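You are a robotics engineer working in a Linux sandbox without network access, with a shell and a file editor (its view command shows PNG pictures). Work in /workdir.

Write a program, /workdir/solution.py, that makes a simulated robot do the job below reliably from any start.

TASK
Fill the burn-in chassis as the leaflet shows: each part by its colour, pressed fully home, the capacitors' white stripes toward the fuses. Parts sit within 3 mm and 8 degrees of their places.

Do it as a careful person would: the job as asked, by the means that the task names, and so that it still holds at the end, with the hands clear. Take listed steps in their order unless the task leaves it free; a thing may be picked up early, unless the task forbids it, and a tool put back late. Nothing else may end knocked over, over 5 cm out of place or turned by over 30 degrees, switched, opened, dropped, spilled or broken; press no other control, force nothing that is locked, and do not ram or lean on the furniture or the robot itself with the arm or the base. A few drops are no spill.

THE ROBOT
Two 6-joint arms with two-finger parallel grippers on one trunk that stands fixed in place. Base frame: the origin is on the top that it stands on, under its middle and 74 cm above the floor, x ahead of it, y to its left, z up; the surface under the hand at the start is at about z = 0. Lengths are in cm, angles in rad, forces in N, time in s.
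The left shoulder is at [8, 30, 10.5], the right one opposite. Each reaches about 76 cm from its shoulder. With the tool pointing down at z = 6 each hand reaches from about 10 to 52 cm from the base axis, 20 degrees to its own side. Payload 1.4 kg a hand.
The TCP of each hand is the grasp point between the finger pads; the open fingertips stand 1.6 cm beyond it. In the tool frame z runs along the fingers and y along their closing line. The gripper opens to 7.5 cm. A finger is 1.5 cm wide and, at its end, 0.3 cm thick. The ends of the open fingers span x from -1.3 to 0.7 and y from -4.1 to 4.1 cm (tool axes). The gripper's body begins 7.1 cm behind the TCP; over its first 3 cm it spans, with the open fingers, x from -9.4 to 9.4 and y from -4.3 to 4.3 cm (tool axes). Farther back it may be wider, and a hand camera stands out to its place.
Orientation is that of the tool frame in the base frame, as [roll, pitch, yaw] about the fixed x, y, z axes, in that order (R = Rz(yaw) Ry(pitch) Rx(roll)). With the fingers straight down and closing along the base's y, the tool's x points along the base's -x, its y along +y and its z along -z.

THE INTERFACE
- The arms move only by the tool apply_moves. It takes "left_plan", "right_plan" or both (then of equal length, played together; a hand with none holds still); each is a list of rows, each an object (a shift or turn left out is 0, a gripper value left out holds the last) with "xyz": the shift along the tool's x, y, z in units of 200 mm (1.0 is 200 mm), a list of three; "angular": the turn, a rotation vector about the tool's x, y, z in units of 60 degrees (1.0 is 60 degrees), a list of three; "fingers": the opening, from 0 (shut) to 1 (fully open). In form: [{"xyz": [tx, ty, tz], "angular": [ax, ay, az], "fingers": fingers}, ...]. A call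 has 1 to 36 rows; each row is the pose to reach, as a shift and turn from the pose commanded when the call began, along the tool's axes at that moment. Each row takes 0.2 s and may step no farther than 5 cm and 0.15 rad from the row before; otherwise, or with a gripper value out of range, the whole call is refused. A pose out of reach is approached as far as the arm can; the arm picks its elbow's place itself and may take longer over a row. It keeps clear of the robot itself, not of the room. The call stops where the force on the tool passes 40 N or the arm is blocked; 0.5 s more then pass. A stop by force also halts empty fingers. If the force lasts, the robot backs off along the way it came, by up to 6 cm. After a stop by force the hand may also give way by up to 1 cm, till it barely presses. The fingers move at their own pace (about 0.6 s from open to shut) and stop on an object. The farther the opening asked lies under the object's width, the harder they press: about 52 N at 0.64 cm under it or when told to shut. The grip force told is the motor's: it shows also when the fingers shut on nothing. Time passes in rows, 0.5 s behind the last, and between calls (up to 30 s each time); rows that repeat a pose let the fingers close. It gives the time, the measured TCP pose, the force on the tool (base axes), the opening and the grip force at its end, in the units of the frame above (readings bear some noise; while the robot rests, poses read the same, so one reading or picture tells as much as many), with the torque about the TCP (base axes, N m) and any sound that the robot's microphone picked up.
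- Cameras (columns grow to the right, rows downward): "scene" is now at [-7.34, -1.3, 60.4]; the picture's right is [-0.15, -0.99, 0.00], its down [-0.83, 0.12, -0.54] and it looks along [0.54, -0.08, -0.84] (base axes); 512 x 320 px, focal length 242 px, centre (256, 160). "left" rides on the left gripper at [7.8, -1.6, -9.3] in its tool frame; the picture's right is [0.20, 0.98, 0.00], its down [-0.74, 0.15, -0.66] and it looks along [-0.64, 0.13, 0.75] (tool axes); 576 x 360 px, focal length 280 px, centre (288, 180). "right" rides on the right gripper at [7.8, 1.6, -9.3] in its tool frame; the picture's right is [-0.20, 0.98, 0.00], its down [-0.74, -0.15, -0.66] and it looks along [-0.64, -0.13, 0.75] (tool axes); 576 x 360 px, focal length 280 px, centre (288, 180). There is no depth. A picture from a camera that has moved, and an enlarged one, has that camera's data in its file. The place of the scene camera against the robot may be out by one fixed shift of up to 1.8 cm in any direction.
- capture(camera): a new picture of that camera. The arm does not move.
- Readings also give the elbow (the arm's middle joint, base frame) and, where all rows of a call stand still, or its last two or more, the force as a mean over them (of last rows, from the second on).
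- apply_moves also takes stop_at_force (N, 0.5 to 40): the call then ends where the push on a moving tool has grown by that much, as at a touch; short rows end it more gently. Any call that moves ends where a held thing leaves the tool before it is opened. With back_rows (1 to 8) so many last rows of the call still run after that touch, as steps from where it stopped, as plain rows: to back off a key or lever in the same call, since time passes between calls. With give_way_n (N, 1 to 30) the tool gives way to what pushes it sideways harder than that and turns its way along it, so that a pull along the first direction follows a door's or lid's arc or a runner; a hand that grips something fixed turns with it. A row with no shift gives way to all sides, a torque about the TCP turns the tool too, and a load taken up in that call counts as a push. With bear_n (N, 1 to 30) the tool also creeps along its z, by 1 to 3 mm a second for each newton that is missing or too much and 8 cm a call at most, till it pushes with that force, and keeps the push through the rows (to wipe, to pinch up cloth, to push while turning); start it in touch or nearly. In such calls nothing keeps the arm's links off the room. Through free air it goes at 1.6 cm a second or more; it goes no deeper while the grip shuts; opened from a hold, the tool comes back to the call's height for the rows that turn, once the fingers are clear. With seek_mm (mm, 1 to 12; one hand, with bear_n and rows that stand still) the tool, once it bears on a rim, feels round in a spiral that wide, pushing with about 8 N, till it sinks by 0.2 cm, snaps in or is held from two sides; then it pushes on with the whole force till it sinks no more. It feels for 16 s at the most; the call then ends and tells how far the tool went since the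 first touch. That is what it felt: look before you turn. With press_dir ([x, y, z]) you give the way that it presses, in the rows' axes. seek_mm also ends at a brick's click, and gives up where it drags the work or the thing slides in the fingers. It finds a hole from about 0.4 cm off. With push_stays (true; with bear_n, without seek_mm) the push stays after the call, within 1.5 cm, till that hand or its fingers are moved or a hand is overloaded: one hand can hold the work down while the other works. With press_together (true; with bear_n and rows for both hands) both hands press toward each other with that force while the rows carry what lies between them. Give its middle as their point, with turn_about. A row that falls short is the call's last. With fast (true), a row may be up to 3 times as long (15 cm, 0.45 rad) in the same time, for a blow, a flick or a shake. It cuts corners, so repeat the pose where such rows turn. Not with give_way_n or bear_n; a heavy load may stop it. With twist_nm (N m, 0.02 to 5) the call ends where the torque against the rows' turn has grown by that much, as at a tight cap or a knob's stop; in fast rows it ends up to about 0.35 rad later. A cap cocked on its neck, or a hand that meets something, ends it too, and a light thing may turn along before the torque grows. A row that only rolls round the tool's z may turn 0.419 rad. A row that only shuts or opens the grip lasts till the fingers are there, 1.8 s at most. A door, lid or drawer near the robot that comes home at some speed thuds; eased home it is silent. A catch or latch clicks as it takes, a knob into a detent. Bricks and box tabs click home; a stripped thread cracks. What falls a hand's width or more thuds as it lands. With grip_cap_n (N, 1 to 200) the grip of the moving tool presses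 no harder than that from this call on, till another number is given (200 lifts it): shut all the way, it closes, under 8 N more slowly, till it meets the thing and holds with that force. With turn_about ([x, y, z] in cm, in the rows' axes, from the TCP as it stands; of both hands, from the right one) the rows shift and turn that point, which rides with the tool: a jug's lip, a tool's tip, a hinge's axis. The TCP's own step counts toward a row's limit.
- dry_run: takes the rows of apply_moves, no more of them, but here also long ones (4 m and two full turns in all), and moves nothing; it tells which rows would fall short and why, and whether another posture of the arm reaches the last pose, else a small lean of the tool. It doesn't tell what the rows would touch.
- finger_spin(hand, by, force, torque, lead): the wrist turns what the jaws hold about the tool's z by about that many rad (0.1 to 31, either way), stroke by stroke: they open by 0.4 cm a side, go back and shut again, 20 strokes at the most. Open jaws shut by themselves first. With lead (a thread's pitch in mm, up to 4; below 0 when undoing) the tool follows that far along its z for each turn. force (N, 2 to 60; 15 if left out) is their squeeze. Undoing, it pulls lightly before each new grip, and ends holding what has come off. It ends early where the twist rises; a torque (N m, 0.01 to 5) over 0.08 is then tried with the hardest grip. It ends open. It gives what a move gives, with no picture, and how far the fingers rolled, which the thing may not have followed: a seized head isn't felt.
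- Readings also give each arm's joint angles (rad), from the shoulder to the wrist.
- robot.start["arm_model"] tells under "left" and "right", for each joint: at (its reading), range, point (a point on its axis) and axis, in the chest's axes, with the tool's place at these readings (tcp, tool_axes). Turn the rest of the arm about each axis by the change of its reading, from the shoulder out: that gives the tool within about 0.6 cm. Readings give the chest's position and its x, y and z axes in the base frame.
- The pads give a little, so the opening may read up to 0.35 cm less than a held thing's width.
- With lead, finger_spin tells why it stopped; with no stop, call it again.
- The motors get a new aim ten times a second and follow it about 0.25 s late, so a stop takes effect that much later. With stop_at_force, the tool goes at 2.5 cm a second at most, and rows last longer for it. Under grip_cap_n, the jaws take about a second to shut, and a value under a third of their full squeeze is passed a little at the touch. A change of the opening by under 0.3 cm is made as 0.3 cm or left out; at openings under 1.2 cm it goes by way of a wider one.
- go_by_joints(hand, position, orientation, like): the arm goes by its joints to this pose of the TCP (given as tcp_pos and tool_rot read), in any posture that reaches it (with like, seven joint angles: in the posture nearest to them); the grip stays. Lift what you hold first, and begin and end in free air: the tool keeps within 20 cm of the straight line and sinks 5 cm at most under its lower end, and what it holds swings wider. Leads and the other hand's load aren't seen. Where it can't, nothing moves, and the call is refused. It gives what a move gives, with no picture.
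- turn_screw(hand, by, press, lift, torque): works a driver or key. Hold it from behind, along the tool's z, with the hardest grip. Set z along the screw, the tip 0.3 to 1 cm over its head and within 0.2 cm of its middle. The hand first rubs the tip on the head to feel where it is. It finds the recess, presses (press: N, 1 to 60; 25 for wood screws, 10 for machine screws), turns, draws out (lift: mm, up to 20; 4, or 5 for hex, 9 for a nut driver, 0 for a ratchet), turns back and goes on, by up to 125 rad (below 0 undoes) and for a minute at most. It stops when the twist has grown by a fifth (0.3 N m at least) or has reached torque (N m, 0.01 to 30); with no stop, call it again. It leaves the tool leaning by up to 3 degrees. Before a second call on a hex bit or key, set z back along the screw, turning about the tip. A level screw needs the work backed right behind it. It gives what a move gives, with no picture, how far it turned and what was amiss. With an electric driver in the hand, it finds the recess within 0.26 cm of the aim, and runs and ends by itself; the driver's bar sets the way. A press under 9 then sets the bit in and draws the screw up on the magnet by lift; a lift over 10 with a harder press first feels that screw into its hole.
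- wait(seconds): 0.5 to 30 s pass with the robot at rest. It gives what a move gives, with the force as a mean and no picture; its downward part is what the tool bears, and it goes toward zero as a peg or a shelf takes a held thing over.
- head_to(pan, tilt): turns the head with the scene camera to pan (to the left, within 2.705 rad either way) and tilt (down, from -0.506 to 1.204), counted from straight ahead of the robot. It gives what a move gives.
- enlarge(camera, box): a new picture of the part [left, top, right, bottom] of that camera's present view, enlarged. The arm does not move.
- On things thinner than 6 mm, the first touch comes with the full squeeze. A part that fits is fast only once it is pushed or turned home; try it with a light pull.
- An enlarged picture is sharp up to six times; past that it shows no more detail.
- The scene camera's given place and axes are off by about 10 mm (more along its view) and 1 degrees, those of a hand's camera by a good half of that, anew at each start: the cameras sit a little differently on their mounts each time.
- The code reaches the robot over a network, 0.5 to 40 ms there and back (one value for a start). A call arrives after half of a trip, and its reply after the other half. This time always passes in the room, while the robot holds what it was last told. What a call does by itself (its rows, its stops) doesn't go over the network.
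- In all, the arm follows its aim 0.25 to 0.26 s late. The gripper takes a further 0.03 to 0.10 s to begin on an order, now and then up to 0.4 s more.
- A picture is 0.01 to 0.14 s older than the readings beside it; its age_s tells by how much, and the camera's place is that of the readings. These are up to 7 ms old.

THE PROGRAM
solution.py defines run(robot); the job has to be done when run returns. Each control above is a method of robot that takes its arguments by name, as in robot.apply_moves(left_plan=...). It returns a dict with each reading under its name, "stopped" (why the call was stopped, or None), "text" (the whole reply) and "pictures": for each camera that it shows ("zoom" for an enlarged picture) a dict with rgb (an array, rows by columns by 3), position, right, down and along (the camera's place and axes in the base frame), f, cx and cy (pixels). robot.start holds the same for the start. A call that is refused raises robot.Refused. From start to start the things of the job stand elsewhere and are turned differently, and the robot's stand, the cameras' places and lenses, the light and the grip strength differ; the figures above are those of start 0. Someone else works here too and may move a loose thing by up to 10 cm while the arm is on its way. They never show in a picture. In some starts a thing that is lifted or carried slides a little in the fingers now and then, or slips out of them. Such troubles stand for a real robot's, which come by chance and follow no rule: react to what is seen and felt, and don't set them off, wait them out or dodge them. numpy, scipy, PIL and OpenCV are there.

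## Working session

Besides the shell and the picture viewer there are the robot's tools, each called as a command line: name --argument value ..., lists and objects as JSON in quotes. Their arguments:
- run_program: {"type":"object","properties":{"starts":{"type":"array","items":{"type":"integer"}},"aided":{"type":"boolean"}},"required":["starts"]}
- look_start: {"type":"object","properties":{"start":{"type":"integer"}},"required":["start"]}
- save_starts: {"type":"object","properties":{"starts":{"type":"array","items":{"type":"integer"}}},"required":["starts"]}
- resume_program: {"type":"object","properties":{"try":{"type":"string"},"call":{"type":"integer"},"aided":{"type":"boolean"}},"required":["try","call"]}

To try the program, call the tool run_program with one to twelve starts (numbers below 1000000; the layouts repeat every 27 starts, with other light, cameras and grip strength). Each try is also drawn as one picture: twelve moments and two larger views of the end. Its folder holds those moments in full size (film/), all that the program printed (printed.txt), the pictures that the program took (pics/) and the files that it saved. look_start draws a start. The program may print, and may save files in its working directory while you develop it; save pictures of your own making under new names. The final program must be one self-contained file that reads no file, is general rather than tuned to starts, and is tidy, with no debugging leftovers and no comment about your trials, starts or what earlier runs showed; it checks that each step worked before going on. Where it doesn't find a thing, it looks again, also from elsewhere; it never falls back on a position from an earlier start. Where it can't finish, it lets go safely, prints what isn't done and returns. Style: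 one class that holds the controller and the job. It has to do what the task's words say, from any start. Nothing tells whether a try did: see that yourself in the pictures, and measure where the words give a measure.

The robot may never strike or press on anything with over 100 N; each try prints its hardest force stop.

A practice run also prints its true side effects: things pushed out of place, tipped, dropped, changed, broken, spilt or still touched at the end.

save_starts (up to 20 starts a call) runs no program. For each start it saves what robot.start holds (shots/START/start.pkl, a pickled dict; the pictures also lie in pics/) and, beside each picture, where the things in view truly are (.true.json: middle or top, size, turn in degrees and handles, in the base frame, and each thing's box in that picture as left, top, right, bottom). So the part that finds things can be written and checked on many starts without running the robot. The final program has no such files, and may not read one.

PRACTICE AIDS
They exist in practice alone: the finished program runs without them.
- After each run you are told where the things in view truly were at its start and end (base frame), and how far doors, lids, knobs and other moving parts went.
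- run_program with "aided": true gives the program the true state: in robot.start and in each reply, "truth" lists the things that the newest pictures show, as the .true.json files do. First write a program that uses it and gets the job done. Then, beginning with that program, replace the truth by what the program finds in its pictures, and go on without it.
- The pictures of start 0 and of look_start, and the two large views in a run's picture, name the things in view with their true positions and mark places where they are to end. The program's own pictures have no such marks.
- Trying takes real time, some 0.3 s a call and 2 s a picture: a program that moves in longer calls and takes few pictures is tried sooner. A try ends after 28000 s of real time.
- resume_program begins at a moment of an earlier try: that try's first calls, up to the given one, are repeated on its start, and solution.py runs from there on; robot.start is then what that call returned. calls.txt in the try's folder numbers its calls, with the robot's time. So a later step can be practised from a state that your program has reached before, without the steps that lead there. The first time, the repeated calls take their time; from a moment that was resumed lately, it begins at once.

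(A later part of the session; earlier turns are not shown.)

```bash
cd /workdir; cat src/30_vision.py src/35_find.py
```

```text
# ---------------------------------------------------------------- vision

# Hue, its range to either side, and least saturation, once the picture is white balanced.
HUES = {"red": (0, 10, 0.33), "orange": (23, 10, 0.27), "brown": (19, 11, 0.2),
        "yellow": (50, 9, 0.42), "blue": (220, 22, 0.33), "green": (150, 35, 0.17)}
BOARD_COLOUR = np.array([0.9, 1.0, 1.07])
FAR = 999.0


def camera_pose(picture):
    axes = np.array([picture["right"], picture["down"], picture["along"]]).T
    return rigid(Rotation.from_matrix(axes).as_matrix(), picture["position"])


def make_view(picture, pose, gains):
    """A white balanced picture with its camera's pose."""
    rgb = cv2.GaussianBlur((picture["rgb"] * gains / 255).astype(np.float32), (0, 0), 0.8)
    return Record(rgb=rgb, hsv=cv2.cvtColor(rgb, cv2.COLOR_RGB2HSV), pose=pose, f=picture["f"],
                  centre=np.array([picture["cx"], picture["cy"]]) - 0.5,
                  size=np.array(rgb.shape[1::-1]), depth=np.full(rgb.shape[:2], FAR, np.float32))


def project(view, points):
    """The pixels and depths of points."""
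    local = (points - view.pose[:3, 3]) @ view.pose[:3, :3]
    depth = np.maximum(local[..., 2], 0.5)
    return view.centre + view.f * local[..., :2] / depth[..., None], depth


def rays(view, pixels):
    """The rays through pixels, each one unit of depth long."""
    flat = (pixels - view.centre) / view.f
    return np.concatenate([flat, np.ones_like(flat[..., :1])], -1) @ view.pose[:3, :3].T


def on_level(view, pixels, z):
    """Where the rays through pixels meet a level plane."""
    ray = rays(view, pixels)
    return view.pose[:3, 3] + ray * (z - view.pose[2, 3]) / np.minimum(ray[..., 2:], -1e-3)


def in_frame(view, pixels, margin=0):
    return ((pixels >= margin) & (pixels <= view.size - 1 - margin)).all(-1)


def lookup(image, pixels):
    """The image's values at the pixels, given as rows by columns by 2."""
    return cv2.remap(image, pixels.astype(np.float32), None, cv2.INTER_LINEAR, borderMode=cv2.BORDER_REPLICATE)


def depth_map(view, bodies):
    """How far off the nearest of the bodies is at each pixel."""
    depth = np.full(view.size[::-1] // 2, FAR, np.float32)
    for body in bodies:
        pixels, depths = project(view, body.points)
        low, high = np.zeros(2, int), view.size // 2
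        if depths.min() > 0.5:
            low, high = np.clip([pixels.min(0) / 2 - 1, pixels.max(0) / 2 + 2], low, high).astype(int)
        if depths.max() > 0.5 and (high > low).all():
            cells = grid(range(low[1], high[1]), range(low[0], high[0]))[:, ::-1]
            patch = depth[low[1]:high[1], low[0]:high[0]]
            hits = pierce(body, view.pose[:3, 3], rays(view, cells * 2 + 0.5))
            np.minimum(patch, hits.reshape(patch.shape), out=patch)
    return cv2.resize(depth, tuple(view.size), interpolation=cv2.INTER_NEAREST)


def mask_off(view, bodies):
    """The view with what lies behind the bodies marked as hidden."""
    return Record(**{**vars(view), "depth": depth_map(view, bodies)})


def tint(view, colour):
    """How surely each pixel has the colour, from 0 to 1."""
    hue, saturation, value = cv2.split(view.hsv)
    if colour == "white":
        return ramp(saturation, 0.3, 0.12) * ramp(value, 0.2, 0.6)
    middle, width, least = HUES[colour]
    sure = ramp(abs((hue - middle + 180) % 360 - 180), width + 3, width - 3)
    sure *= ramp(saturation, least - 0.06, least + 0.06) * ramp(saturation * value, 0.02, 0.05)
    vivid = np.maximum(ramp(saturation, 0.53, 0.63) * ramp(value, 0.3, 0.48), ramp(value, 0.6, 0.72))
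    return sure * {"orange": 0.75 + 0.25 * vivid, "brown": 1 - vivid}.get(colour, 1)


def evidence(view, colour, thin):
    """How much each pixel speaks for a tinted or a pale surface, or for a pin thinner than so many pixels."""
    _, saturation, value = cv2.split(view.hsv)
    own = tint(view, colour)
    plain = ramp(saturation, 0.13, 0.07)
    grey = plain * ramp(value, 0.28, 0.4)
    around = cv2.morphologyEx(grey, cv2.MORPH_OPEN, np.ones([int(thin / 2) * 2 + 1] * 2, np.uint8))
    against = 1 - 0.5 * np.maximum(ramp(saturation, 0.4, 0.55), ramp(value, 0.3, 0.2))
    return np.stack([own - against * (1 - own), 0.4 * grey + 0.4 * ramp(saturation, 0.26, 0.1) - 0.2 - own,
                     2.2 * (grey - around) - 0.7 * (1 - grey) * (1 - 0.5 * plain)])


def agreement(view, maps, shape, skin, poses):
    """For each pose, the evidence summed over the pixels that the shape would cover."""
    local = (invert(view.pose) @ poses).astype(np.float32)
    patches = skin.T.astype(np.float32)
    x, y, z = (local[:, :3, :3] @ patches[:3] + local[:, :3, 3:]).swapaxes(0, 1)
    z = np.maximum(z, 0.5)
    u, v = x / z * np.float32(view.f) + np.float32(view.centre[0]), y / z * np.float32(view.f) + np.float32(view.centre[1])
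    eye = invert(local)[:, :3, 3].astype(np.float32)
    facing = eye @ patches[3:6] - (patches[:3] * patches[3:6]).sum(0)
    pins = skin[:, 7] == METAL
    if pins.any():
        way = eye[:, :, None] - patches[:3, pins] + 1e-6
        ends = (np.array([-1, 1])[:, None, None, None] * shape.half[:, None] - patches[:3, pins]) / way
        facing[:, pins] *= np.maximum(ends.min(0).max(1), 0) > ends.max(0).min(1)
    width, height = view.size
    inside = (u > 0) & (u < width - 1) & (v > 0) & (v < height - 1)
    index = np.where(inside, (v + 0.5).astype(np.int32) * width + (u + 0.5).astype(np.int32), 0)
    seen = inside & (facing > 0) & (z < view.depth.take(index) + 0.25)
    votes = maps.take(index + skin[:, 7].astype(np.int32) * width * height)
    mirror = ramp(facing / np.sqrt(x * x + y * y + z * z), 0.65, 0.3) * (skin[:, 7] == TINT)
    votes += mirror * (0.1 - votes.clip(max=0.1)) * shape.gloss  # a slanting surface mirrors other colours
    return (votes * seen * facing * patches[6] / (z * z * z)).sum(1) * view.f ** 2


def climb(score, poses, scatter, keep, rng, rounds=12):
    """Improve the best of the poses by ever smaller random steps; the best come first."""
    values = np.concatenate([score(batch) for batch in np.array_split(poses, len(poses) // 400 + 1)])
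    best = np.argsort(-values)[:keep]
    poses, values = poses[best], values[best]
    for size in np.geomspace(1, 0.15, rounds):
        steps = rng.normal(size=(len(poses), 12, 6)) * scatter * size * (rng.random((len(poses), 12, 6)) < 0.6)
        trials = nudge(poses[:, None], steps)
        results = score(trials.reshape(-1, 4, 4)).reshape(len(poses), -1)
        better = results.max(1) > values
        poses[better] = trials[better, results.argmax(1)[better]]
        values = np.maximum(values, results.max(1))
    return poses[np.argsort(-values)]


def outline(view, shape, pose):
    """Points on the border of the shape's tinted area, and its outward normals in the picture."""
    points, normals = [], []
    covered = np.zeros(view.depth.shape, np.uint8)
    for piece in shape.pieces:
        piece = carry(pose, piece)
        pixels, depth = project(view, piece)
        if depth.min() < 2 or not in_frame(view, pixels, -20).any():
            continue
        ring = cv2.convexHull(pixels.astype(np.float32), returnPoints=False)[:, 0]
        cv2.fillConvexPoly(covered, pixels[ring].round().astype(np.int32), 1)
        ring = np.r_[ring, ring[0]]
        sides = np.diff(pixels[ring], axis=0)
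        arc = np.r_[0, np.cumsum(length(sides))]
        stops = np.arange(1, arc[-1], 4.0)
        points.append(np.stack([np.interp(stops, arc, piece[ring, i]) for i in range(3)], 1))
        normals.append(unit(sides[np.searchsorted(arc, stops) - 1]) @ [[0, -1], [1, 0]])
    if not points:
        return np.zeros((0, 3)), np.zeros((0, 2))
    points, normals = np.concatenate(points), np.concatenate(normals)
    keep = lookup(covered, (project(view, points)[0] + 2 * normals)[None])[0] == 0
    if shape.name == "capacitor":
        keep &= ~on_stripe(carry(invert(pose), points), 0.3)
    if shape.name == "chassis":
        keep &= carry(invert(pose), points)[:, 2] > SOCKET_TOP - 0.02  # the shaded sides have no clear edge
    spots = carry(pose, shape.marks[:, :3])
    across, up = shape.marks[:, 3:6] @ pose[:3, :3].T, shape.marks[:, 6:] @ pose[:3, :3].T
    along = project(view, spots + 0.01 * np.cross(up, across))[0] - project(view, spots)[0]
    sight = view.pose[:3, 3] - spots
    facing = np.sum(sight * up, 1) > length(sight) * np.maximum(0.3, 9 * length(sight) / view.f)
    return np.r_[points[keep], spots[facing]], np.r_[normals[keep], unit(along[facing]) @ [[0, 1], [-1, 0]]]


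def edges(view, shape, pose, inner, reach):
    """Match the outline to the picture's edges, within the reach in cm.

    Gives how each point's pixel moves along its normal as the pose is nudged, how far off its
    edge is, and how clear that is.
    """
    points, normals = outline(view, shape, pose)
    pixels, depth = project(view, points)
    keep = in_frame(view, pixels, 5)
    if keep.any():
        for offset in (-3, 0, 4):
            keep &= depth < lookup(view.depth, (pixels + offset * normals).round()[None])[0] + 0.3
    if not keep.any():
        return np.zeros((0, 6)), np.zeros(0), np.zeros(0)
    points, normals, pixels, depth = points[keep], normals[keep], pixels[keep], depth[keep]
    span = np.maximum(reach * view.f / depth, 2)[:, None]
    steps = np.arange(-int(span.max()) - 3, int(span.max()) + 4)
    lines = pixels[:, None] + steps[:, None] * normals[:, None]
    sideways = normals[:, None, ::-1] * [1.2, -1.2]
    colours = sum(lookup(view.rgb, lines + side * sideways) for side in (-1, 0, 1)) / 3
    slope = length(colours[:, 3:-1] - colours[:, 1:-3])
    member = lookup(inner, lines)
    drop = np.clip(member[:, :-6] - member[:, 6:], 0.33 * shape.gloss, 1)
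    before, here, after = slope[:, :-2], slope[:, 1:-1], slope[:, 2:]
    steps = steps[3:-3]
    merit = np.sqrt(here) * drop * (here >= before) * (here > after) * ramp(abs(steps), span * 2, 0)
    best = np.arange(len(points)), (merit * (abs(steps) <= span)).argmax(1)
    peak = 0.5 * (after - before)[best] / np.maximum((2 * here - before - after)[best], 1e-6)
    clarity = ramp(drop[best], 0.15, 0.6) * ramp(here[best], 0.01, 0.08) * (merit[best] > 0)
    slant = np.sum(normals * (pixels - view.centre), 1) / view.f
    pull = (np.c_[normals, -slant] * (view.f / depth)[:, None]) @ view.pose[:3, :3].T
    return np.c_[pull, np.cross(points - pose[:3, 3], pull)], steps[best[1]] + np.clip(peak, -1, 1), clarity


def refine(views, shape, colour, pose, slack, reaches=(0.35, 0.25, 0.15, 0.08, 0.05), prior=None, shifts=None):
    """Fit the shape's outline to the views, near the prior pose by the slack of each step.

    Views after the first may be off by a shift of their own. Gives the pose, these shifts,
    how many outline points match an edge, and their share of the visible ones.
    """
    prior = pose if prior is None else prior
    inner = [tint(view, colour) for view in views]
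    shifts = np.zeros((len(views), 3)) if shifts is None else shifts
    stiffness = 1 / np.r_[slack, np.full(3 * len(views) - 3, 0.1)] ** 2
    for reach in reaches:
        rows, misses, weights = [], [], []
        for i, view in enumerate(views):
            pulls, miss, clarity = edges(view, shape, shift(shifts[i]) @ pose, inner[i], reach)
            rows.append(np.concatenate([pulls] + [pulls[:, :3] * (i == k) for k in range(1, len(views))], 1))
            misses.append(miss)
            weights.append(clarity)
        rows, misses, weights = map(np.concatenate, (rows, misses, weights))
        scale = np.maximum(length(rows[:, :3]) * reach / 3, 0.9)
        drift = np.r_[gap(prior, pose), shifts[1:].ravel()]
        step = np.zeros(len(drift))
        for _ in range(5):
            trust = weights / (1 + ((misses - rows @ step) / scale) ** 2) ** 1.5 * 0.5
            belief = stiffness / (1 + stiffness * (drift + step) ** 2 / 9)
            information = rows.T * trust @ rows + np.diag(belief)
            step = np.linalg.solve(information, rows.T * trust @ misses - belief * drift)
        pose = nudge(pose, step[:6])
        shifts[1:] += step[6:].reshape(-1, 3)
    matched = np.sum((abs(misses - rows @ step) < 1.5) & (weights > 0.2))
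    return Record(pose=pose, shifts=shifts, matched=matched, share=matched / max(len(misses), 1),
                  information=information[:6, :6], misses=misses - rows @ step, weights=weights)


def fit_chassis(view, rng, doubt):
    """A fit that gives the camera's pose by the chassis, or None; the view's may be off by the doubt."""
    pose, reaches = np.eye(4), (0.3, 0.2, 0.12, 0.08, 0.05)
    slack = doubt * np.array([1, 1, 0.6, 0.02, 0.02, 0.025])
    if doubt > 0.4:
        maps = evidence(view, "green", 1)
        maps[PALE] = 2 * tint(view, "white") - 1
        seeds = nudge(pose, rng.normal(size=(int(1200 * doubt), 6)) * slack)
        pose = climb(lambda poses: agreement(view, maps, CHASSIS, CHASSIS.coarse, poses),
                     seeds, slack / 3, 8, rng)[0]
        reaches = (0.9, 0.7, 0.5) + reaches
    fit = refine([view], CHASSIS, "white", pose, slack, reaches)
    fit.camera = invert(fit.pose) @ view.pose
    return fit if fit.matched > 50 and fit.share > 0.45 else None


def board_colours(view):
    """The colours, with green as 1, of the kit board in a located and masked view."""
    pixels, depth = project(view, grid(spread(15, 1.5) - 1, spread(35, 1.5), [BOARD_TOP]))
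    seen = in_frame(view, pixels, 2) & (depth < lookup(view.depth, pixels[None])[0] + 0.3)
    colours = lookup(view.rgb, pixels[None])[0]
    colours = colours[seen & (colours.min(1) > 0.25) & (colours.max(1) < 0.97)]
    return colours / colours[:, 1:2]


def clearance(shape, poses, bodies):
    return distance(bodies, carry(poses, shape.probes), 1.5).min(-1)


def plausibility(shape, poses, bodies):
    """How well loose parts in these poses would rest among the bodies; 0 is best."""
    points = carry(poses, np.r_[shape.probes, shape.tips])
    room = distance(bodies, points, 1.5)
    sunk = np.maximum(-room[:, :len(shape.probes)].min(1) - 0.15, -points[..., 2].min(1) - 0.15)
    spans = (points - poses[:, None, :3, 3]) @ drum(1, [0], 8).T - 4 * np.maximum(room - 0.15, 0)[..., None]
    toppling = -spans.max(1).min(1)
    upright = abs(poses[:, 2, :3])
    lean = np.sqrt(np.maximum(1 - upright.max(1) ** 2, 0))
    if shape.name == "capacitor":
        lean = np.minimum(upright[:, 2], length(upright[:, :2]))
    return -0.6 * np.maximum(sunk, 0) - 0.12 * toppling.clip(0, 3) - 0.04 * ramp(lean, 0.05, 0.25)


def witness(view, shape, colour, pose):
    """What a view has to say on a part near this pose."""
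    scale = view.f / project(view, pose[:3, 3])[1]
    return Record(view=view, shape=shape, pose=pose, area=shape.area * scale ** 2,
                  maps=evidence(view, colour, shape.thin * scale))


def rate(seen, poses, fine=False):
    """How well each of the poses agrees with a witness; about 1 for a clear match."""
    return agreement(seen.view, seen.maps, seen.shape, seen.shape.fine if fine else seen.shape.coarse, poses) / seen.area


def resting_poses(view, shape, pixel, bodies, rng):
    """Poses in which a part that shows at the pixel could rest on the bodies."""
    faces = np.r_[about(EY, np.arange(4) * np.pi / 2), about(EX, [-np.pi / 2, np.pi / 2])]
    rolls = about(EZ, np.arange(0, 6.2, np.pi / 4) if shape.name == "capacitor" else np.zeros(1))
    flat = about(EZ, np.arange(0, 6.2, np.pi / 12))[:, None, None] @ faces[:, None] @ rolls
    spins = np.r_[flat.reshape(-1, 3, 3), Rotation.random(900, random_state=rng).as_matrix()]
    spots = np.array([on_level(view, pixel, z) for z in np.arange(0.5, 7.5, 0.4)])
    free = distance(bodies, spots) > 0.2
    poses = rigid(spins[:, None], spots[free][:10] if free.any() else spots[-1:])
    fits = clearance(shape, poses, bodies) > -0.25
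    poses = poses[np.arange(len(poses)), np.where(fits.any(1), fits.argmax(1), -1)]
    return nudge(poses, rng.normal(size=(len(poses), 6)) * [0.35, 0.35, 0, 0, 0, 0])


def distinct(shape, poses, count):
    """The first few of the poses that differ in more than the part's symmetry."""
    chosen = []
    for pose in poses:
        if all(apart(shape, pose, other) > 0.45 for other in chosen) and len(chosen) < count:
            chosen.append(pose)
    return chosen


def apart(shape, first, second):
    """How far the part's corners are from each other in two poses."""
    twins = [second] if shape.name == "capacitor" else [second, second @ HALF_TURN]
    return min(length(carry(first, shape.body.points) - carry(twin, shape.body.points)).max() for twin in twins)


def variants(shape, pose):
    """The poses that have nearly the same outline as this one."""
    if shape.name == "capacitor":
        spins = about(EY, [[0], [np.pi]]) @ about(EZ, np.arange(24) * np.pi / 12)
    else:
        spins = Rotation.create_group("O").as_matrix()
        spins = spins[abs(abs(spins) @ shape.half - shape.half).max(1) < 0.4]
    return pose @ rigid(spins.reshape(-1, 3, 3))


def best_shift(seen, pose):
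    """The shift across the line of sight that best lays the pose on a witness."""
    steps = grid(*[np.linspace(-0.8, 0.8, 9)] * 2) @ seen.view.pose[:3, :2].T
    return steps[np.argmax(rate(seen, shift(steps) @ pose) - 0.08 * length(steps))]


def fit_loose(views, shape, colour, seeds, bodies, rng):
    """The pose of a loose part that best explains the views, searched for from the seeds."""
    witnesses = [witness(view, shape, colour, seeds[0]) for view in views]
    scatter = np.array([0.25, 0.25, 0.2, 0.15, 0.15, 0.15])
    guesses = []
    for seen in witnesses:
        def score(poses):
            return rate(seen, poses) + plausibility(shape, poses, bodies)
        found = distinct(shape, climb(score, seeds, scatter, 30, rng), 4)
        twins = np.concatenate([variants(shape, pose) for pose in found[:2]])
        guesses += found + distinct(shape, climb(score, twins, scatter / 2, 16, rng, 6), 6)
    fits = []
    for guess in distinct(shape, guesses, 20):
        shifts = np.array([best_shift(seen, guess) for seen in witnesses])
        fit = refine(views, shape, colour, shift(shifts[0]) @ guess, [0.15, 0.15, 0.08, 0.06, 0.06, 0.06],
                     shifts=shifts - shifts[0])
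        fit.witnesses = [Record(**{**vars(seen), "pose": shift(offset) @ fit.pose})
                         for seen, offset in zip(witnesses, fit.shifts)]
        fit.ratings = [rate(seen, seen.pose[None], True)[0] for seen in fit.witnesses]
        fit.score = (fit.ratings[0] + 0.7 * np.maximum(fit.ratings[1:], 0).sum()) / (0.3 + 0.7 * len(views))
        fit.score += 0.15 * fit.share + plausibility(shape, fit.pose[None], bodies)[0] - 0.1 * length(fit.shifts).max()
        fits.append(fit)
    return sorted(fits, key=lambda fit: -fit.score)


def blobs(mask, least):
    """The pixels of each patch of the mask that has at least this area, largest first."""
    _, labels, stats, _ = cv2.connectedComponentsWithStats(mask.astype(np.uint8))
    areas = stats[1:, cv2.CC_STAT_AREA]
    return [np.argwhere(labels == i + 1)[:, ::-1] * 1.0 for i in np.argsort(-areas) if areas[i] >= least]


def chassis_guesses(view):
    """Poses that the chassis may have, but for a half turn, by the green patches in a view in the base frame."""
    for pixels in blobs(tint(view, "green") > 0.5, 200)[:3]:
        centre, size, angle = cv2.minAreaRect(on_level(view, pixels, PANEL_TOP)[:, :2].astype(np.float32))
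        yaw = np.radians(angle + 90 * (size[0] > size[1]))
        if 20 < max(size) < 40:
            yield rigid(about(EZ, yaw), (*centre, 0))


def leaflet_panels(view):
    """The pixels of the corners of green patches behind the chassis, and the sheet's pose by each."""
    for pixels in blobs(tint(view, "green") > 0.5, 4e-3 * view.f ** 2)[:6]:
        ray = rays(view, pixels)
        upright = ray[:, :0:-1] / ray[:, :1]
        quad = pixels[(upright / upright.std(0) @ np.sign(PANEL_CORNERS).T).argmax(0)]
        spots = on_level(view, quad, np.repeat(PANEL_LEVELS, 2)[:, None])
        across = (spots[1] - spots[0] + spots[3] - spots[2]) / 2
        if spots[:, 0].min() > CHASSIS_HALF[0] + 2 and abs(length(across) - PANEL_WIDTH) < 1.5:
            yaw = np.arctan2(-across[0], across[1])
            yield quad, rigid(about(EZ, yaw), spots.mean(0) * (1, 1, 0))


def read_panel(view, quad):
    """The colour for each socket as a green panel shows it; None if it is not the view from above."""
    mapping = cv2.getPerspectiveTransform(PANEL_CORNERS.astype(np.float32), quad.astype(np.float32))
    patch = grid(spread(1.5, 0.1), spread(1.5, 0.1))
    pixels = {socket: cv2.perspectiveTransform((patch + (x, y))[None], mapping)
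              for socket, (_, x, y) in SOCKETS.items()}
    colours = {}
    for name, choices in COLOURS.items():
        places = {socket: pixels[socket] for socket in SOCKETS if SOCKETS[socket][0] == name}
        if len(choices) == 1 and min(lookup(tint(view, choices[0]), at).mean() for at in places.values()) < 0.1:
            return None
        blueness = np.array([lookup(view.rgb, at)[0].mean(0) @ (-1, 0, 1) for at in places.values()])
        if len(choices) == 2 and np.ptp(blueness) < 0.025:
            return None
        for socket, blue in zip(places, blueness > (blueness.min() + blueness.max()) / 2):
            colours[socket] = choices[0 if blue else -1]
    return colours


def fit_mount(views, width, mount):
    """The hand camera's pose on the tool, by its views of the shut and the open fingers; or None."""
    tips = [(0, APEX), (1, APEX + (width / 2 + 0.16) * EY), (1, APEX - (width / 2 + 0.16) * EY)]
    views = [Record(**{**vars(view), "pose": mount}) for view in views]
    greys = [view.rgb[..., 0] for view in views]
    up = unit(np.diff(project(views[0], np.array([APEX - EY, APEX + EY]))[0], axis=0)[0]) @ [[0, -1], [1, 0]]
    seen = []
    for i, tip in tips:
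        dark = (np.percentile(greys[i], 3) + np.median(greys[i][:100])) / 2
        patches = blobs((greys[i] < dark) & (greys[1 - i] > greys[i] * 1.5), 150)
        pixels = np.concatenate([np.zeros((0, 2))] + patches)
        pixels = pixels[length(pixels - project(views[i], tip)[0]) < 80]
        if not len(pixels):
            return None
        seen.append(pixels[pixels @ up > (pixels @ up).max() - 3].mean(0) + up * 1.5)

    def misses(step):
        views[0].pose = views[1].pose = nudge(mount, step)
        pixels = [project(views[i], tip)[0] for i, tip in tips]
        return np.r_[np.ravel(np.subtract(pixels, seen)), step / (0.6, 0.6, 0.6, 0.01, 0.01, 0.01)]

    fit = least_squares(misses, np.zeros(6))
    return nudge(mount, fit.x) if length(fit.fun) < 5 else None


def part_bodies(part):
    return [moved(part.shape.body, part.pose), moved(part.shape.pins, part.pose)]


def in_work_area(points):
    return (abs(points[..., :2] - WORK_AREA.centre) < WORK_AREA.half).all(-1)


def coloured_spots(view, known):
    """The places and colours of what shows in the work area besides the known bodies, nearest first."""
    covered = cv2.dilate((depth_map(view, known) < FAR).astype(np.uint8), np.ones((7, 7), np.uint8))
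    spots = []
    for colour in LOOKALIKES:
        mask = (tint(view, colour) > 0.5) & (covered == 0)
        inward = cv2.distanceTransform(mask.astype(np.uint8), cv2.DIST_L2, 3)
        for pixels in blobs(mask, 8):
            merit = lookup(inward, pixels[None, :30000])[0] - 0.2 * length(pixels[:30000] - pixels.mean(0))
            place = on_level(view, pixels[merit.argmax()], 2.0)
            area = len(pixels) * (project(view, place)[1] / view.f) ** 2
            if in_work_area(place) and 0.6 < area < 60:
                spots.append(Record(place=place, colour=colour))
    return sorted(spots, key=lambda spot: length(spot.place - view.pose[:3, 3]))


def recognise(views, place, colour, bodies, rng, guess=None):
    """The part that best explains a patch of the colour at this place in the first view, or None."""
    parts = []
    for name, shade in next(kinds for kinds in LOOKALIKES.values() if colour in dict(kinds).values()):
        shape = SHAPES[name]
        seeds = resting_poses(views[0], shape, project(views[0], place)[0], bodies, rng)
        if guess is not None:
            seeds = np.r_[nudge(variants(shape, guess)[:, None], rng.normal(size=(8, 6)) * (0.2, 0.2, 0.1, 0, 0, 0))
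                          .reshape(-1, 4, 4), seeds]
        fit = fit_loose(views, shape, shade, seeds, bodies, rng)[0]
        if fit.share > 0.3 and fit.ratings[0] * shape.area > 1.2:
            parts.append(Record(shape=shape, colour=shade, pose=fit.pose, witnesses=fit.witnesses,
                                merit=fit.score * shape.area))
    return max(parts, key=lambda part: part.merit, default=None)


def still_there(view, part):
    """Whether the view leaves it open that the part lies where it was seen."""
    scale = view.f / project(view, part.pose[:3, 3])[1]
    skin = part.shape.fine[part.shape.fine[:, 7] == TINT]
    own = tint(view, part.colour)
    votes, area = (agreement(view, image, part.shape, skin, part.pose[None])[0] for image in (own, np.ones_like(own)))
    return area < 1.5 * scale ** 2 or votes > 0.5 * area
```

```bash
cd /workdir; cat src/40_plan.py src/50_ctl.py
```

```text
# ---------------------------------------------------------------- grips: poses of a part in the tool frame

PAD = grid(np.arange(-2.6, 0.7, 0.15), [0], np.arange(TIP - 0.075, -0.7, -0.15))
PAD = PAD[PAD[:, 0] > np.interp(-PAD[:, 2], -FINGER[:, 0], FINGER[:, 1])]
HOVER = 0.6  # how high the pins are lined up over their holes
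NEVER = 99.0  # the cost of what cannot be done
GRASP_TOLERANCE = np.array([0.08, 0.08, 0.1, 0.03, 0.03, 0.03])
SEAT_TOLERANCE = np.array([0.02, 0.02, 0.12, 0.018, 0.018, 0.018])


def grip_set(shape, leans, rolls, spots, depths):
    """Grips with the fingertips so deep beyond a spot on the part's axis; angles in degrees."""
    lean, roll, spot, depth = grid(leans, rolls, spots, depths).T
    return (rigid(about(EY, np.radians(lean)), (TIP - depth)[:, None] * EZ)
            @ rigid(about(EZ, np.radians(roll)), -spot[:, None] * shape.half[2] * EZ))


def pick_grips(shape):
    rolls = range(0, 360, 15 if shape.name == "capacitor" else 90)
    grips = grip_set(shape, range(0, 360, 15), rolls, (-0.45, 0, 0.45), (0, 0.15, 0.3, 0.5, 0.8))
    return grips[grip_costs(shape, grips) < NEVER]


def passing_grips(shape):
    """The grips with which a hand may take a part from the other."""
    rolls = range(0, 360, 30 if shape.name == "capacitor" else 90)
    grips = np.r_[grip_set(shape, (-36, -18, 0, 18, 36), rolls, [-1], (1.15, 1.7)),
                  grip_set(shape, (-150, 180, 150), rolls, [1], (1.15, 1.6)),
                  grip_set(shape, (-90, 90), rolls, [0.45], [0.5])]
    return grips[grip_costs(shape, grips) < NEVER]


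def grip_widths(shape, grips):
    if shape.name == "capacitor":
        return np.full(grips.shape[:-2], 2 * shape.half[0])
    half = np.add(shape.half, 0.07 * (shape.name == "fuse"))
    return 2 * half[abs(grips[..., 1, :3]).argmax(-1)]


def grip_costs(shape, grips):
    """How unsure the grips are, by the area on which the pads hold."""
    points = abs(carry(invert(grips), PAD))
    held = (points < shape.half - 0.08).all(-1)
    if shape.name == "capacitor":
        held &= length(points[..., :2]) < 0.45
    area = held.sum(-1) * 0.15 ** 2
    return np.where(area > 0.55, 0.9 * ramp(area, 2.0, 0.55) ** 2, NEVER)


def entry(shape, grip):
    """How far the fingertips go past the nearest point of the part to get to the grip."""
    return TIP - carry(grip, np.r_[shape.body.points, shape.tips])[:, 2].min()


def twins(shape):
    """The turns that leave a part the same."""
    return np.array([np.eye(4)] if shape.name == "capacitor" else [np.eye(4), HALF_TURN])


def squared(shape, grips):
    """The grips as they are once both pads lie flat on the part."""
    across = grips[..., 1, :3] * (1, 1, 0) + 1e-9 * EX
    if shape.name != "capacitor":
        across = across * (abs(across) == abs(across).max(-1, keepdims=True))
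    across = (grips[..., :3, :3] @ unit(across)[..., None])[..., 0]
    spin = unit(np.cross(across, EY)) * np.arccos(across[..., 1:2].clip(-1, 1))
    return nudge(grips, np.concatenate([-grips[..., :3, 3] * EY, spin], -1))


def finger_room(shape, grips, tools, bodies, slack=0.0, opened=0.0):
    """How far the fingers, wider than the part by the slack on each side, are from the bodies."""
    widths, room = grip_widths(shape, grips), np.zeros(len(grips))
    for width in np.unique(widths):
        points = carry(tools[widths == width], finger_points(width + 2 * slack, opened))
        room[widths == width] = distance(bodies, points, 1.5).min(-1)
    return room


def hand_room(shape, grips, others):
    """How far a hand at each of the grips is from a second hand at each of the others."""
    def one_way(first, second):
        tools, widths = invert(second), grip_widths(shape, second)
        points = [carry(tool, np.r_[finger_points(width, 0.45), OUTPOSTS]) for tool, width in zip(tools, widths)]
        points, own = np.array(points), grip_widths(shape, first)
        hands = {width: hand_bodies(width, (-1, 1), 0.45) for width in np.unique(own)}
        return np.array([distance(hands[width], carry(grip, points), 1.0).min(-1) for grip, width in zip(first, own)])

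    return np.minimum(one_way(grips, others), one_way(others, grips).T)


def fit_held(view, part, width, rng):
    """The grip on a part that best explains a view in the tool frame and the fingers' opening."""
    shape = part.shape
    seen = witness(view, shape, part.colour, part.pose)

    def belief(grips, prior):
        steps = gap(prior, grips)
        return -0.12 * ramp(length(steps[..., 3:]), 0.08, 0.4) - 0.06 * ramp(length(steps[..., :3]), 0.2, 0.7)

    def fit_near(prior):
        scatter = np.array([0.3, 0, 0.3, 0.1, 0.15, 0.1])
        found = climb(lambda grips: rate(seen, squared(shape, grips)) + belief(grips, prior),
                      nudge(prior, rng.normal(size=(400, 6)) * scatter * 1.3), scatter / 1.5, 16, rng)
        fits = [refine_held(view, part, grip) for grip in [prior] + distinct(shape, squared(shape, found), 4)]
        for fit in fits:
            fit.score = rate(seen, fit.pose[None], True)[0] + 0.5 * (fit.share - 1) + belief(fit.pose, prior)
        return max(fits, key=lambda fit: fit.score)

    fit = fit_near(squared(shape, part.pose))
    seen.pose = fit.pose
    part.witnesses = part.witnesses[-7:] + [seen]
    turns = variants(shape, np.eye(4))
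    votes = sum(rate(each, each.pose @ turns, True) for each in part.witnesses)
    votes -= 0.3 * np.minimum(((grip_widths(shape, fit.pose @ turns) - 0.08 - width) / 0.2) ** 2, 4)
    best = turns[np.argmax(votes + 0.03 * (np.trace(turns, 0, 1, 2) > 3.99))]
    if np.trace(best) < 3.99:
        for each in part.witnesses:
            each.pose = each.pose @ best
        fit = fit_near(squared(shape, seen.pose))
        seen.pose = fit.pose
    return fit


def refine_held(view, part, grip):
    """Fit a held part's outline; it can slide and swing between the pads, and a round one can roll."""
    square = squared(part.shape, grip)
    frame = rigid(about(EY, np.arctan2(square[0, 2], square[2, 2])))
    slack = [0.3, 0.04, 0.3, 0.02, 0.1, 0.3 if part.shape.name == "capacitor" else 0.02]
    fit = refine([Record(**{**vars(view), "pose": invert(frame) @ view.pose})], part.shape, part.colour,
                 invert(frame) @ grip, slack, (0.25, 0.2, 0.12, 0.08, 0.05), invert(frame) @ square)
    fit.pose = frame @ fit.pose
    return fit


def fit_offered(view, part, pose, rng):
    """The pose of a part in the other hand, which holds it at about this pose."""
    shape = part.shape
    seen = witness(view, shape, part.colour, pose)
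    scatter = np.array([0.45, 0.45, 0.45, 0.04, 0.04, 0.04])
    found = climb(lambda poses: rate(seen, poses) - 0.02 * length(gap(pose, poses) / scatter).clip(max=5),
                  nudge(pose, rng.normal(size=(500, 6)) * scatter), scatter / 2, 12, rng)[0]
    fit = refine([view], shape, part.colour, found, [0.2, 0.2, 0.2, 0.03, 0.03, 0.03],
                 prior=rigid(pose[:3, :3], found[:3, 3]))
    fit.seen, seen.pose = seen, fit.pose
    return fit


def seated_height(view, part, socket):
    """How far a part in the socket stands above its place; far if it is not seen there."""
    home = home_pose(socket)
    poses = shift(np.arange(0, 2, 0.1)[:, None] * EZ) @ home
    ratings = rate(witness(view, part.shape, part.colour, home), poses, True)
    fit = refine([view], part.shape, part.colour, poses[ratings.argmax()], [0.04, 0.04, 0.5, 0.02, 0.02, 0.05],
                 (0.2, 0.12, 0.08, 0.05))
    return fit.pose[2, 3] - home[2, 3] if fit.share > 0.3 and ratings.max() > 0.15 else FAR


class ChassisFiller:
    """The controller of both arms and the job. A setback is raised as a RuntimeError."""

    def __init__(self, robot):
        self.robot = robot
        self.rng = np.random.default_rng(1)
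        start = robot.start
        chest = rigid(np.array(start["chest axes"]).T, start["chest position"])
        self.head = Record(name="scene", pose=None, gains=np.ones(3), lens=start["pictures"]["scene"])
        self.arms = []
        for name, side in (("left", -1), ("right", 1)):
            self.arms.append(Record(
                name=name, side=side, chain=make_chain(start["arm_model"][name], chest), gains=np.ones(3),
                lens=start["pictures"][name], sense=np.zeros(6), opening=OPEN, held=None, sightings=[]))
        self.read(start)
        for arm in self.arms:
            arm.mount = invert(forward(arm.chain, arm.q)[0]) @ camera_pose(arm.lens)
        self.stand = np.eye(4)
        self.errors = np.zeros(len(ERROR_SIZES))
        self.set_errors(self.errors)
        self.room = []  # what stands still, the parts in their sockets included
        self.loose = []
        self.wanted = {}
        self.placed = {}
        self.tables = {}
        self.meetings = None

    def other(self, arm):
        return self.arms[arm is self.arms[0]]

    # ------------------------------------------------------------ joint control

    def read(self, reply):
        """Take in the readings of a reply."""
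        for arm in self.arms:
            spin = Rotation.from_euler("xyz", reply[arm.name + "_tool_rot"]).as_matrix()
            arm.q = inverse(arm.chain, rigid(spin, reply[arm.name + "_tcp_pos"]))[0]
            arm.angles = arm.q - PLAY * arm.sense
            arm.width = reply[arm.name + "_width"]
            arm.force = np.array(reply[arm.name + "_wrist_force"])

    def anchor(self, arm):
        """Command the pose that the arm is in, so that later rows start from a known pose."""
        arm.aim = np.clip(arm.q, arm.chain.low + 0.01, arm.chain.high - 0.01)
        pose = forward(arm.chain, arm.aim)[0]
        self.read(self.robot.go_by_joints(
            hand=arm.name, position=pose[:3, 3].tolist(),
            orientation=Rotation.from_matrix(pose[:3, :3]).as_euler("xyz").tolist()))

    def play(self, arm, aims, opening=None, **options):
        """Send the joints through these aims; a move that is cut short is a setback."""
        path = [arm.aim]
        for aim in np.clip(aims, arm.chain.low + 0.005, arm.chain.high - 0.005):
            poses = forward(arm.chain, np.linspace(path[-1], aim, 9))[0]
            steps = gap(poses[:-1], poses[1:])
            rows = 8 * max(length(steps[:, :3]).max() / 4.6, length(steps[:, 3:]).max() / 0.14)
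            path += list(np.linspace(path[-1], aim, int(rows) + 2)[1:])
        while len(path) > 1:
            poses = forward(arm.chain, np.array(path[:37]))[0]
            steps = gap(np.eye(4), invert(poses[0]) @ poses[1:])
            steps = steps[np.maximum.accumulate(length(steps[:, 3:])) < 2.9]  # under half a turn a call
            plan = [{"xyz": (step[:3] / 20).tolist(), "angular": (step[3:] * 3 / np.pi).tolist()} for step in steps]
            if opening is not None:
                arm.opening = min(opening, OPEN)
                plan[0]["fingers"] = arm.opening / OPEN
            reply = self.robot.apply_moves(**{arm.name + "_plan": plan}, **options)
            self.read(reply)
            path = path[len(plan):]
            arm.aim = path[0]
            if reply["stopped"] or "out of reach" in reply["text"] or "would meet" in reply["text"]:
                self.anchor(arm)
                raise RuntimeError(reply["stopped"] or "the arm fell short")

    def drive(self, arm, path, opening=None, push=0.0):
        """Take the links along a path of angles, each aim leading by what friction holds back."""
        aims, aim, reached = [], arm.aim, arm.angles
        for angles in path:
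            moving = abs(angles - reached) > 0.001
            arm.sense = np.where(moving, np.sign(angles - reached), arm.sense)
            reached = np.where(moving, angles, reached)
            aim = np.where(moving, angles + arm.sense * (friction_lag(arm.chain, angles) + PLAY), aim)
            aims.append(aim)
        self.play(arm, aims + [aim + push], opening)

    def relax(self, arm):
        """Aim each joint at where it is, so that it does not creep on."""
        self.play(arm, [arm.q])

    def set_fingers(self, arm, opening):
        self.play(arm, [arm.aim], opening)

    def tool(self, arm, angles=None):
        """The tool's pose in the world, now or at the given angles."""
        angles = arm.angles if angles is None else angles
        return arm.base @ forward(arm.chain, angles + arm.offsets)[0] @ arm.tip

    def solve(self, arm, poses):
        """The angles for tool poses in the world, and how far these are from a limit."""
        angles, reachable = inverse(arm.chain, invert(arm.base) @ poses @ invert(arm.tip))
        angles = angles - arm.offsets
        margins = np.minimum(angles - arm.chain.low, arm.chain.high - angles) - (0, 0, 0, 0, 0.25, 0)
        return angles, np.where(reachable, margins.min(-1), -1.0)

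    def glide(self, arm, goal, step=1.0):
        """Take the tool straight to a pose, so many cm a row."""
        start = self.tool(arm)
        way = gap(start, goal)
        count = int(max(length(way[:3]), length(way[3:]) * 12) / step) + 1
        angles, margins = self.solve(arm, nudge(start, np.arange(1, count + 1)[:, None] / count * way))
        if margins[-1] < -0.05:
            raise RuntimeError("the pose is out of reach")
        self.drive(arm, angles)

    def best_step(self, arm, grip, goal, tolerance):
        """The step of the joints that most surely takes what rides at the grip to the goal.

        Each joint that moves adds its scatter, so a small step is left to the finest joints.
        """
        pose = self.tool(arm) @ grip
        rates = gap(pose, self.tool(arm, arm.angles + 1e-4 * np.eye(6)) @ grip).T * 1e4 / tolerance[:, None]
        error = gap(pose, goal) / tolerance
        choices = grid(*[(0, 1)] * 6)
        steps = np.linalg.pinv(rates * choices[:, None], 1e-6) @ error
        misses = length(steps @ rates.T - error) ** 2 + choices @ (length(rates.T) * SCATTER) ** 2
        ends = arm.angles + steps
        allowed = (((ends > arm.chain.low + 0.02) & (ends < arm.chain.high - 0.02)) | (choices == 0)).all(1)
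        return steps[np.argmin(misses + 1e6 * ~(allowed & (abs(steps).max(1) < 0.3)))]

    def steer(self, arm, goal, tolerance, tries=2):
        """Bring the tool to a nearby pose, within the tolerance of each coordinate if it can."""
        for _ in range(tries):
            if length(gap(self.tool(arm), goal) / tolerance) < 1.5:
                break
            step = self.best_step(arm, np.eye(4), goal, tolerance)
            if step.any():
                self.drive(arm, np.linspace(arm.angles, arm.angles + step, 3)[1:])

    # ------------------------------------------------------------ routes

    def hand(self, arm):
        """The bodies of the gripper and of what it holds, where they are now."""
        bodies = hand_bodies(arm.width, [arm.side]) + (part_bodies(arm.held) if arm.held else [])
        return [moved(body, self.tool(arm)) for body in bodies]

    def limbs(self, arm, angles=None):
        lines = limb_points(arm.chain, (arm.angles if angles is None else angles) + arm.offsets)
        return [limb_body(carry(arm.base, line)) for line in lines]

    def frame(self, arm):
        """What stands still around the robot itself."""
        return [moved(body, arm.base) for body in (TRUNK, AISLE)]

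    def loose_bodies(self, without=None):
        return [body for part in self.loose if part is not without for body in part_bodies(part)]

    def obstacles(self, arm):
        other = self.other(arm)
        return self.room + self.loose_bodies() + self.frame(arm) + self.hand(other) + self.limbs(other)

    def headroom(self, arm, angles, bodies, width=OPEN):
        """How far the arm, with what it holds, is from the bodies at each of these angles."""
        points = [finger_points(width), bulk_points([arm.side])]
        points += [body.points for body in part_bodies(arm.held)] if arm.held else []
        hand = distance(bodies, carry(self.tool(arm, angles), np.concatenate(points)), 6.0).min(-1)
        limbs = limb_points(arm.chain, angles + arm.offsets)[:, 1:].reshape(len(angles), -1, 3)
        limbs = distance(bodies, carry(arm.base, limbs), 6.0 + LIMB).min(-1) - LIMB
        return np.min([hand, limbs, own_room(arm.chain, angles)], 0)

    def route(self, arm, goal, width):
        """Angles to pass through, so that the arm gets to the goal clear of everything."""
        bodies, start, up = self.obstacles(arm), arm.angles, -SHOULDER
        routes = [[start + a * up, goal + b * up] for a, b in product((0, 0.12, 0.25, 0.45), repeat=2)]
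        routes += [[start + 0.15 * up, (start + goal) / 2 + 0.3 * up + detour, goal + 0.15 * up]
                   for detour in self.rng.normal(size=(30, 6)) * (0.25, 0.25, 0.3, 0.4, 0.3, 0.3)]
        routes = [np.clip([start, *vias, goal], arm.chain.low + 0.02, arm.chain.high - 0.02) for vias in routes]
        best, least = None, np.inf
        for vias in sorted(routes, key=lambda vias: (abs(np.diff(vias, axis=0)) @ (3, 3, 2, 1, 1, 1)).sum()):
            angles = np.concatenate([np.linspace(a, b, int(abs(b - a) @ (30, 30, 20, 12, 10, 6) / 1.5) + 2)
                                     for a, b in zip(vias, vias[1:])])
            room = self.headroom(arm, angles, bodies, width)
            poses = self.tool(arm, angles)
            gone = np.cumsum(np.r_[0, length(gap(poses[:-1], poses[1:]) * (1, 1, 1, 8, 8, 8))])
            needed = np.minimum(room[0] + 0.2 * gone, room[-1] + 0.2 * (gone[-1] - gone)).clip(max=2.8)
            if (needed - room).max() < least:
                best, least = vias, (needed - room).max()
            if least < 0.3:
                break
        if least > 2:
            raise RuntimeError("there is no clear way")
        return best[1:]

    def travel(self, arm, goal, opening=None):
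        """Take the arm to these angles through free air."""
        vias = self.route(arm, goal, max(arm.width, opening or 0))
        self.drive(arm, np.repeat(vias, 2, axis=0)[:-1], opening)

    def park(self, arm):
        goal = inverse(arm.chain, PARKING[arm.name])[0]
        if abs(goal - arm.angles).max() > 0.05:
            self.travel(arm, goal)
```

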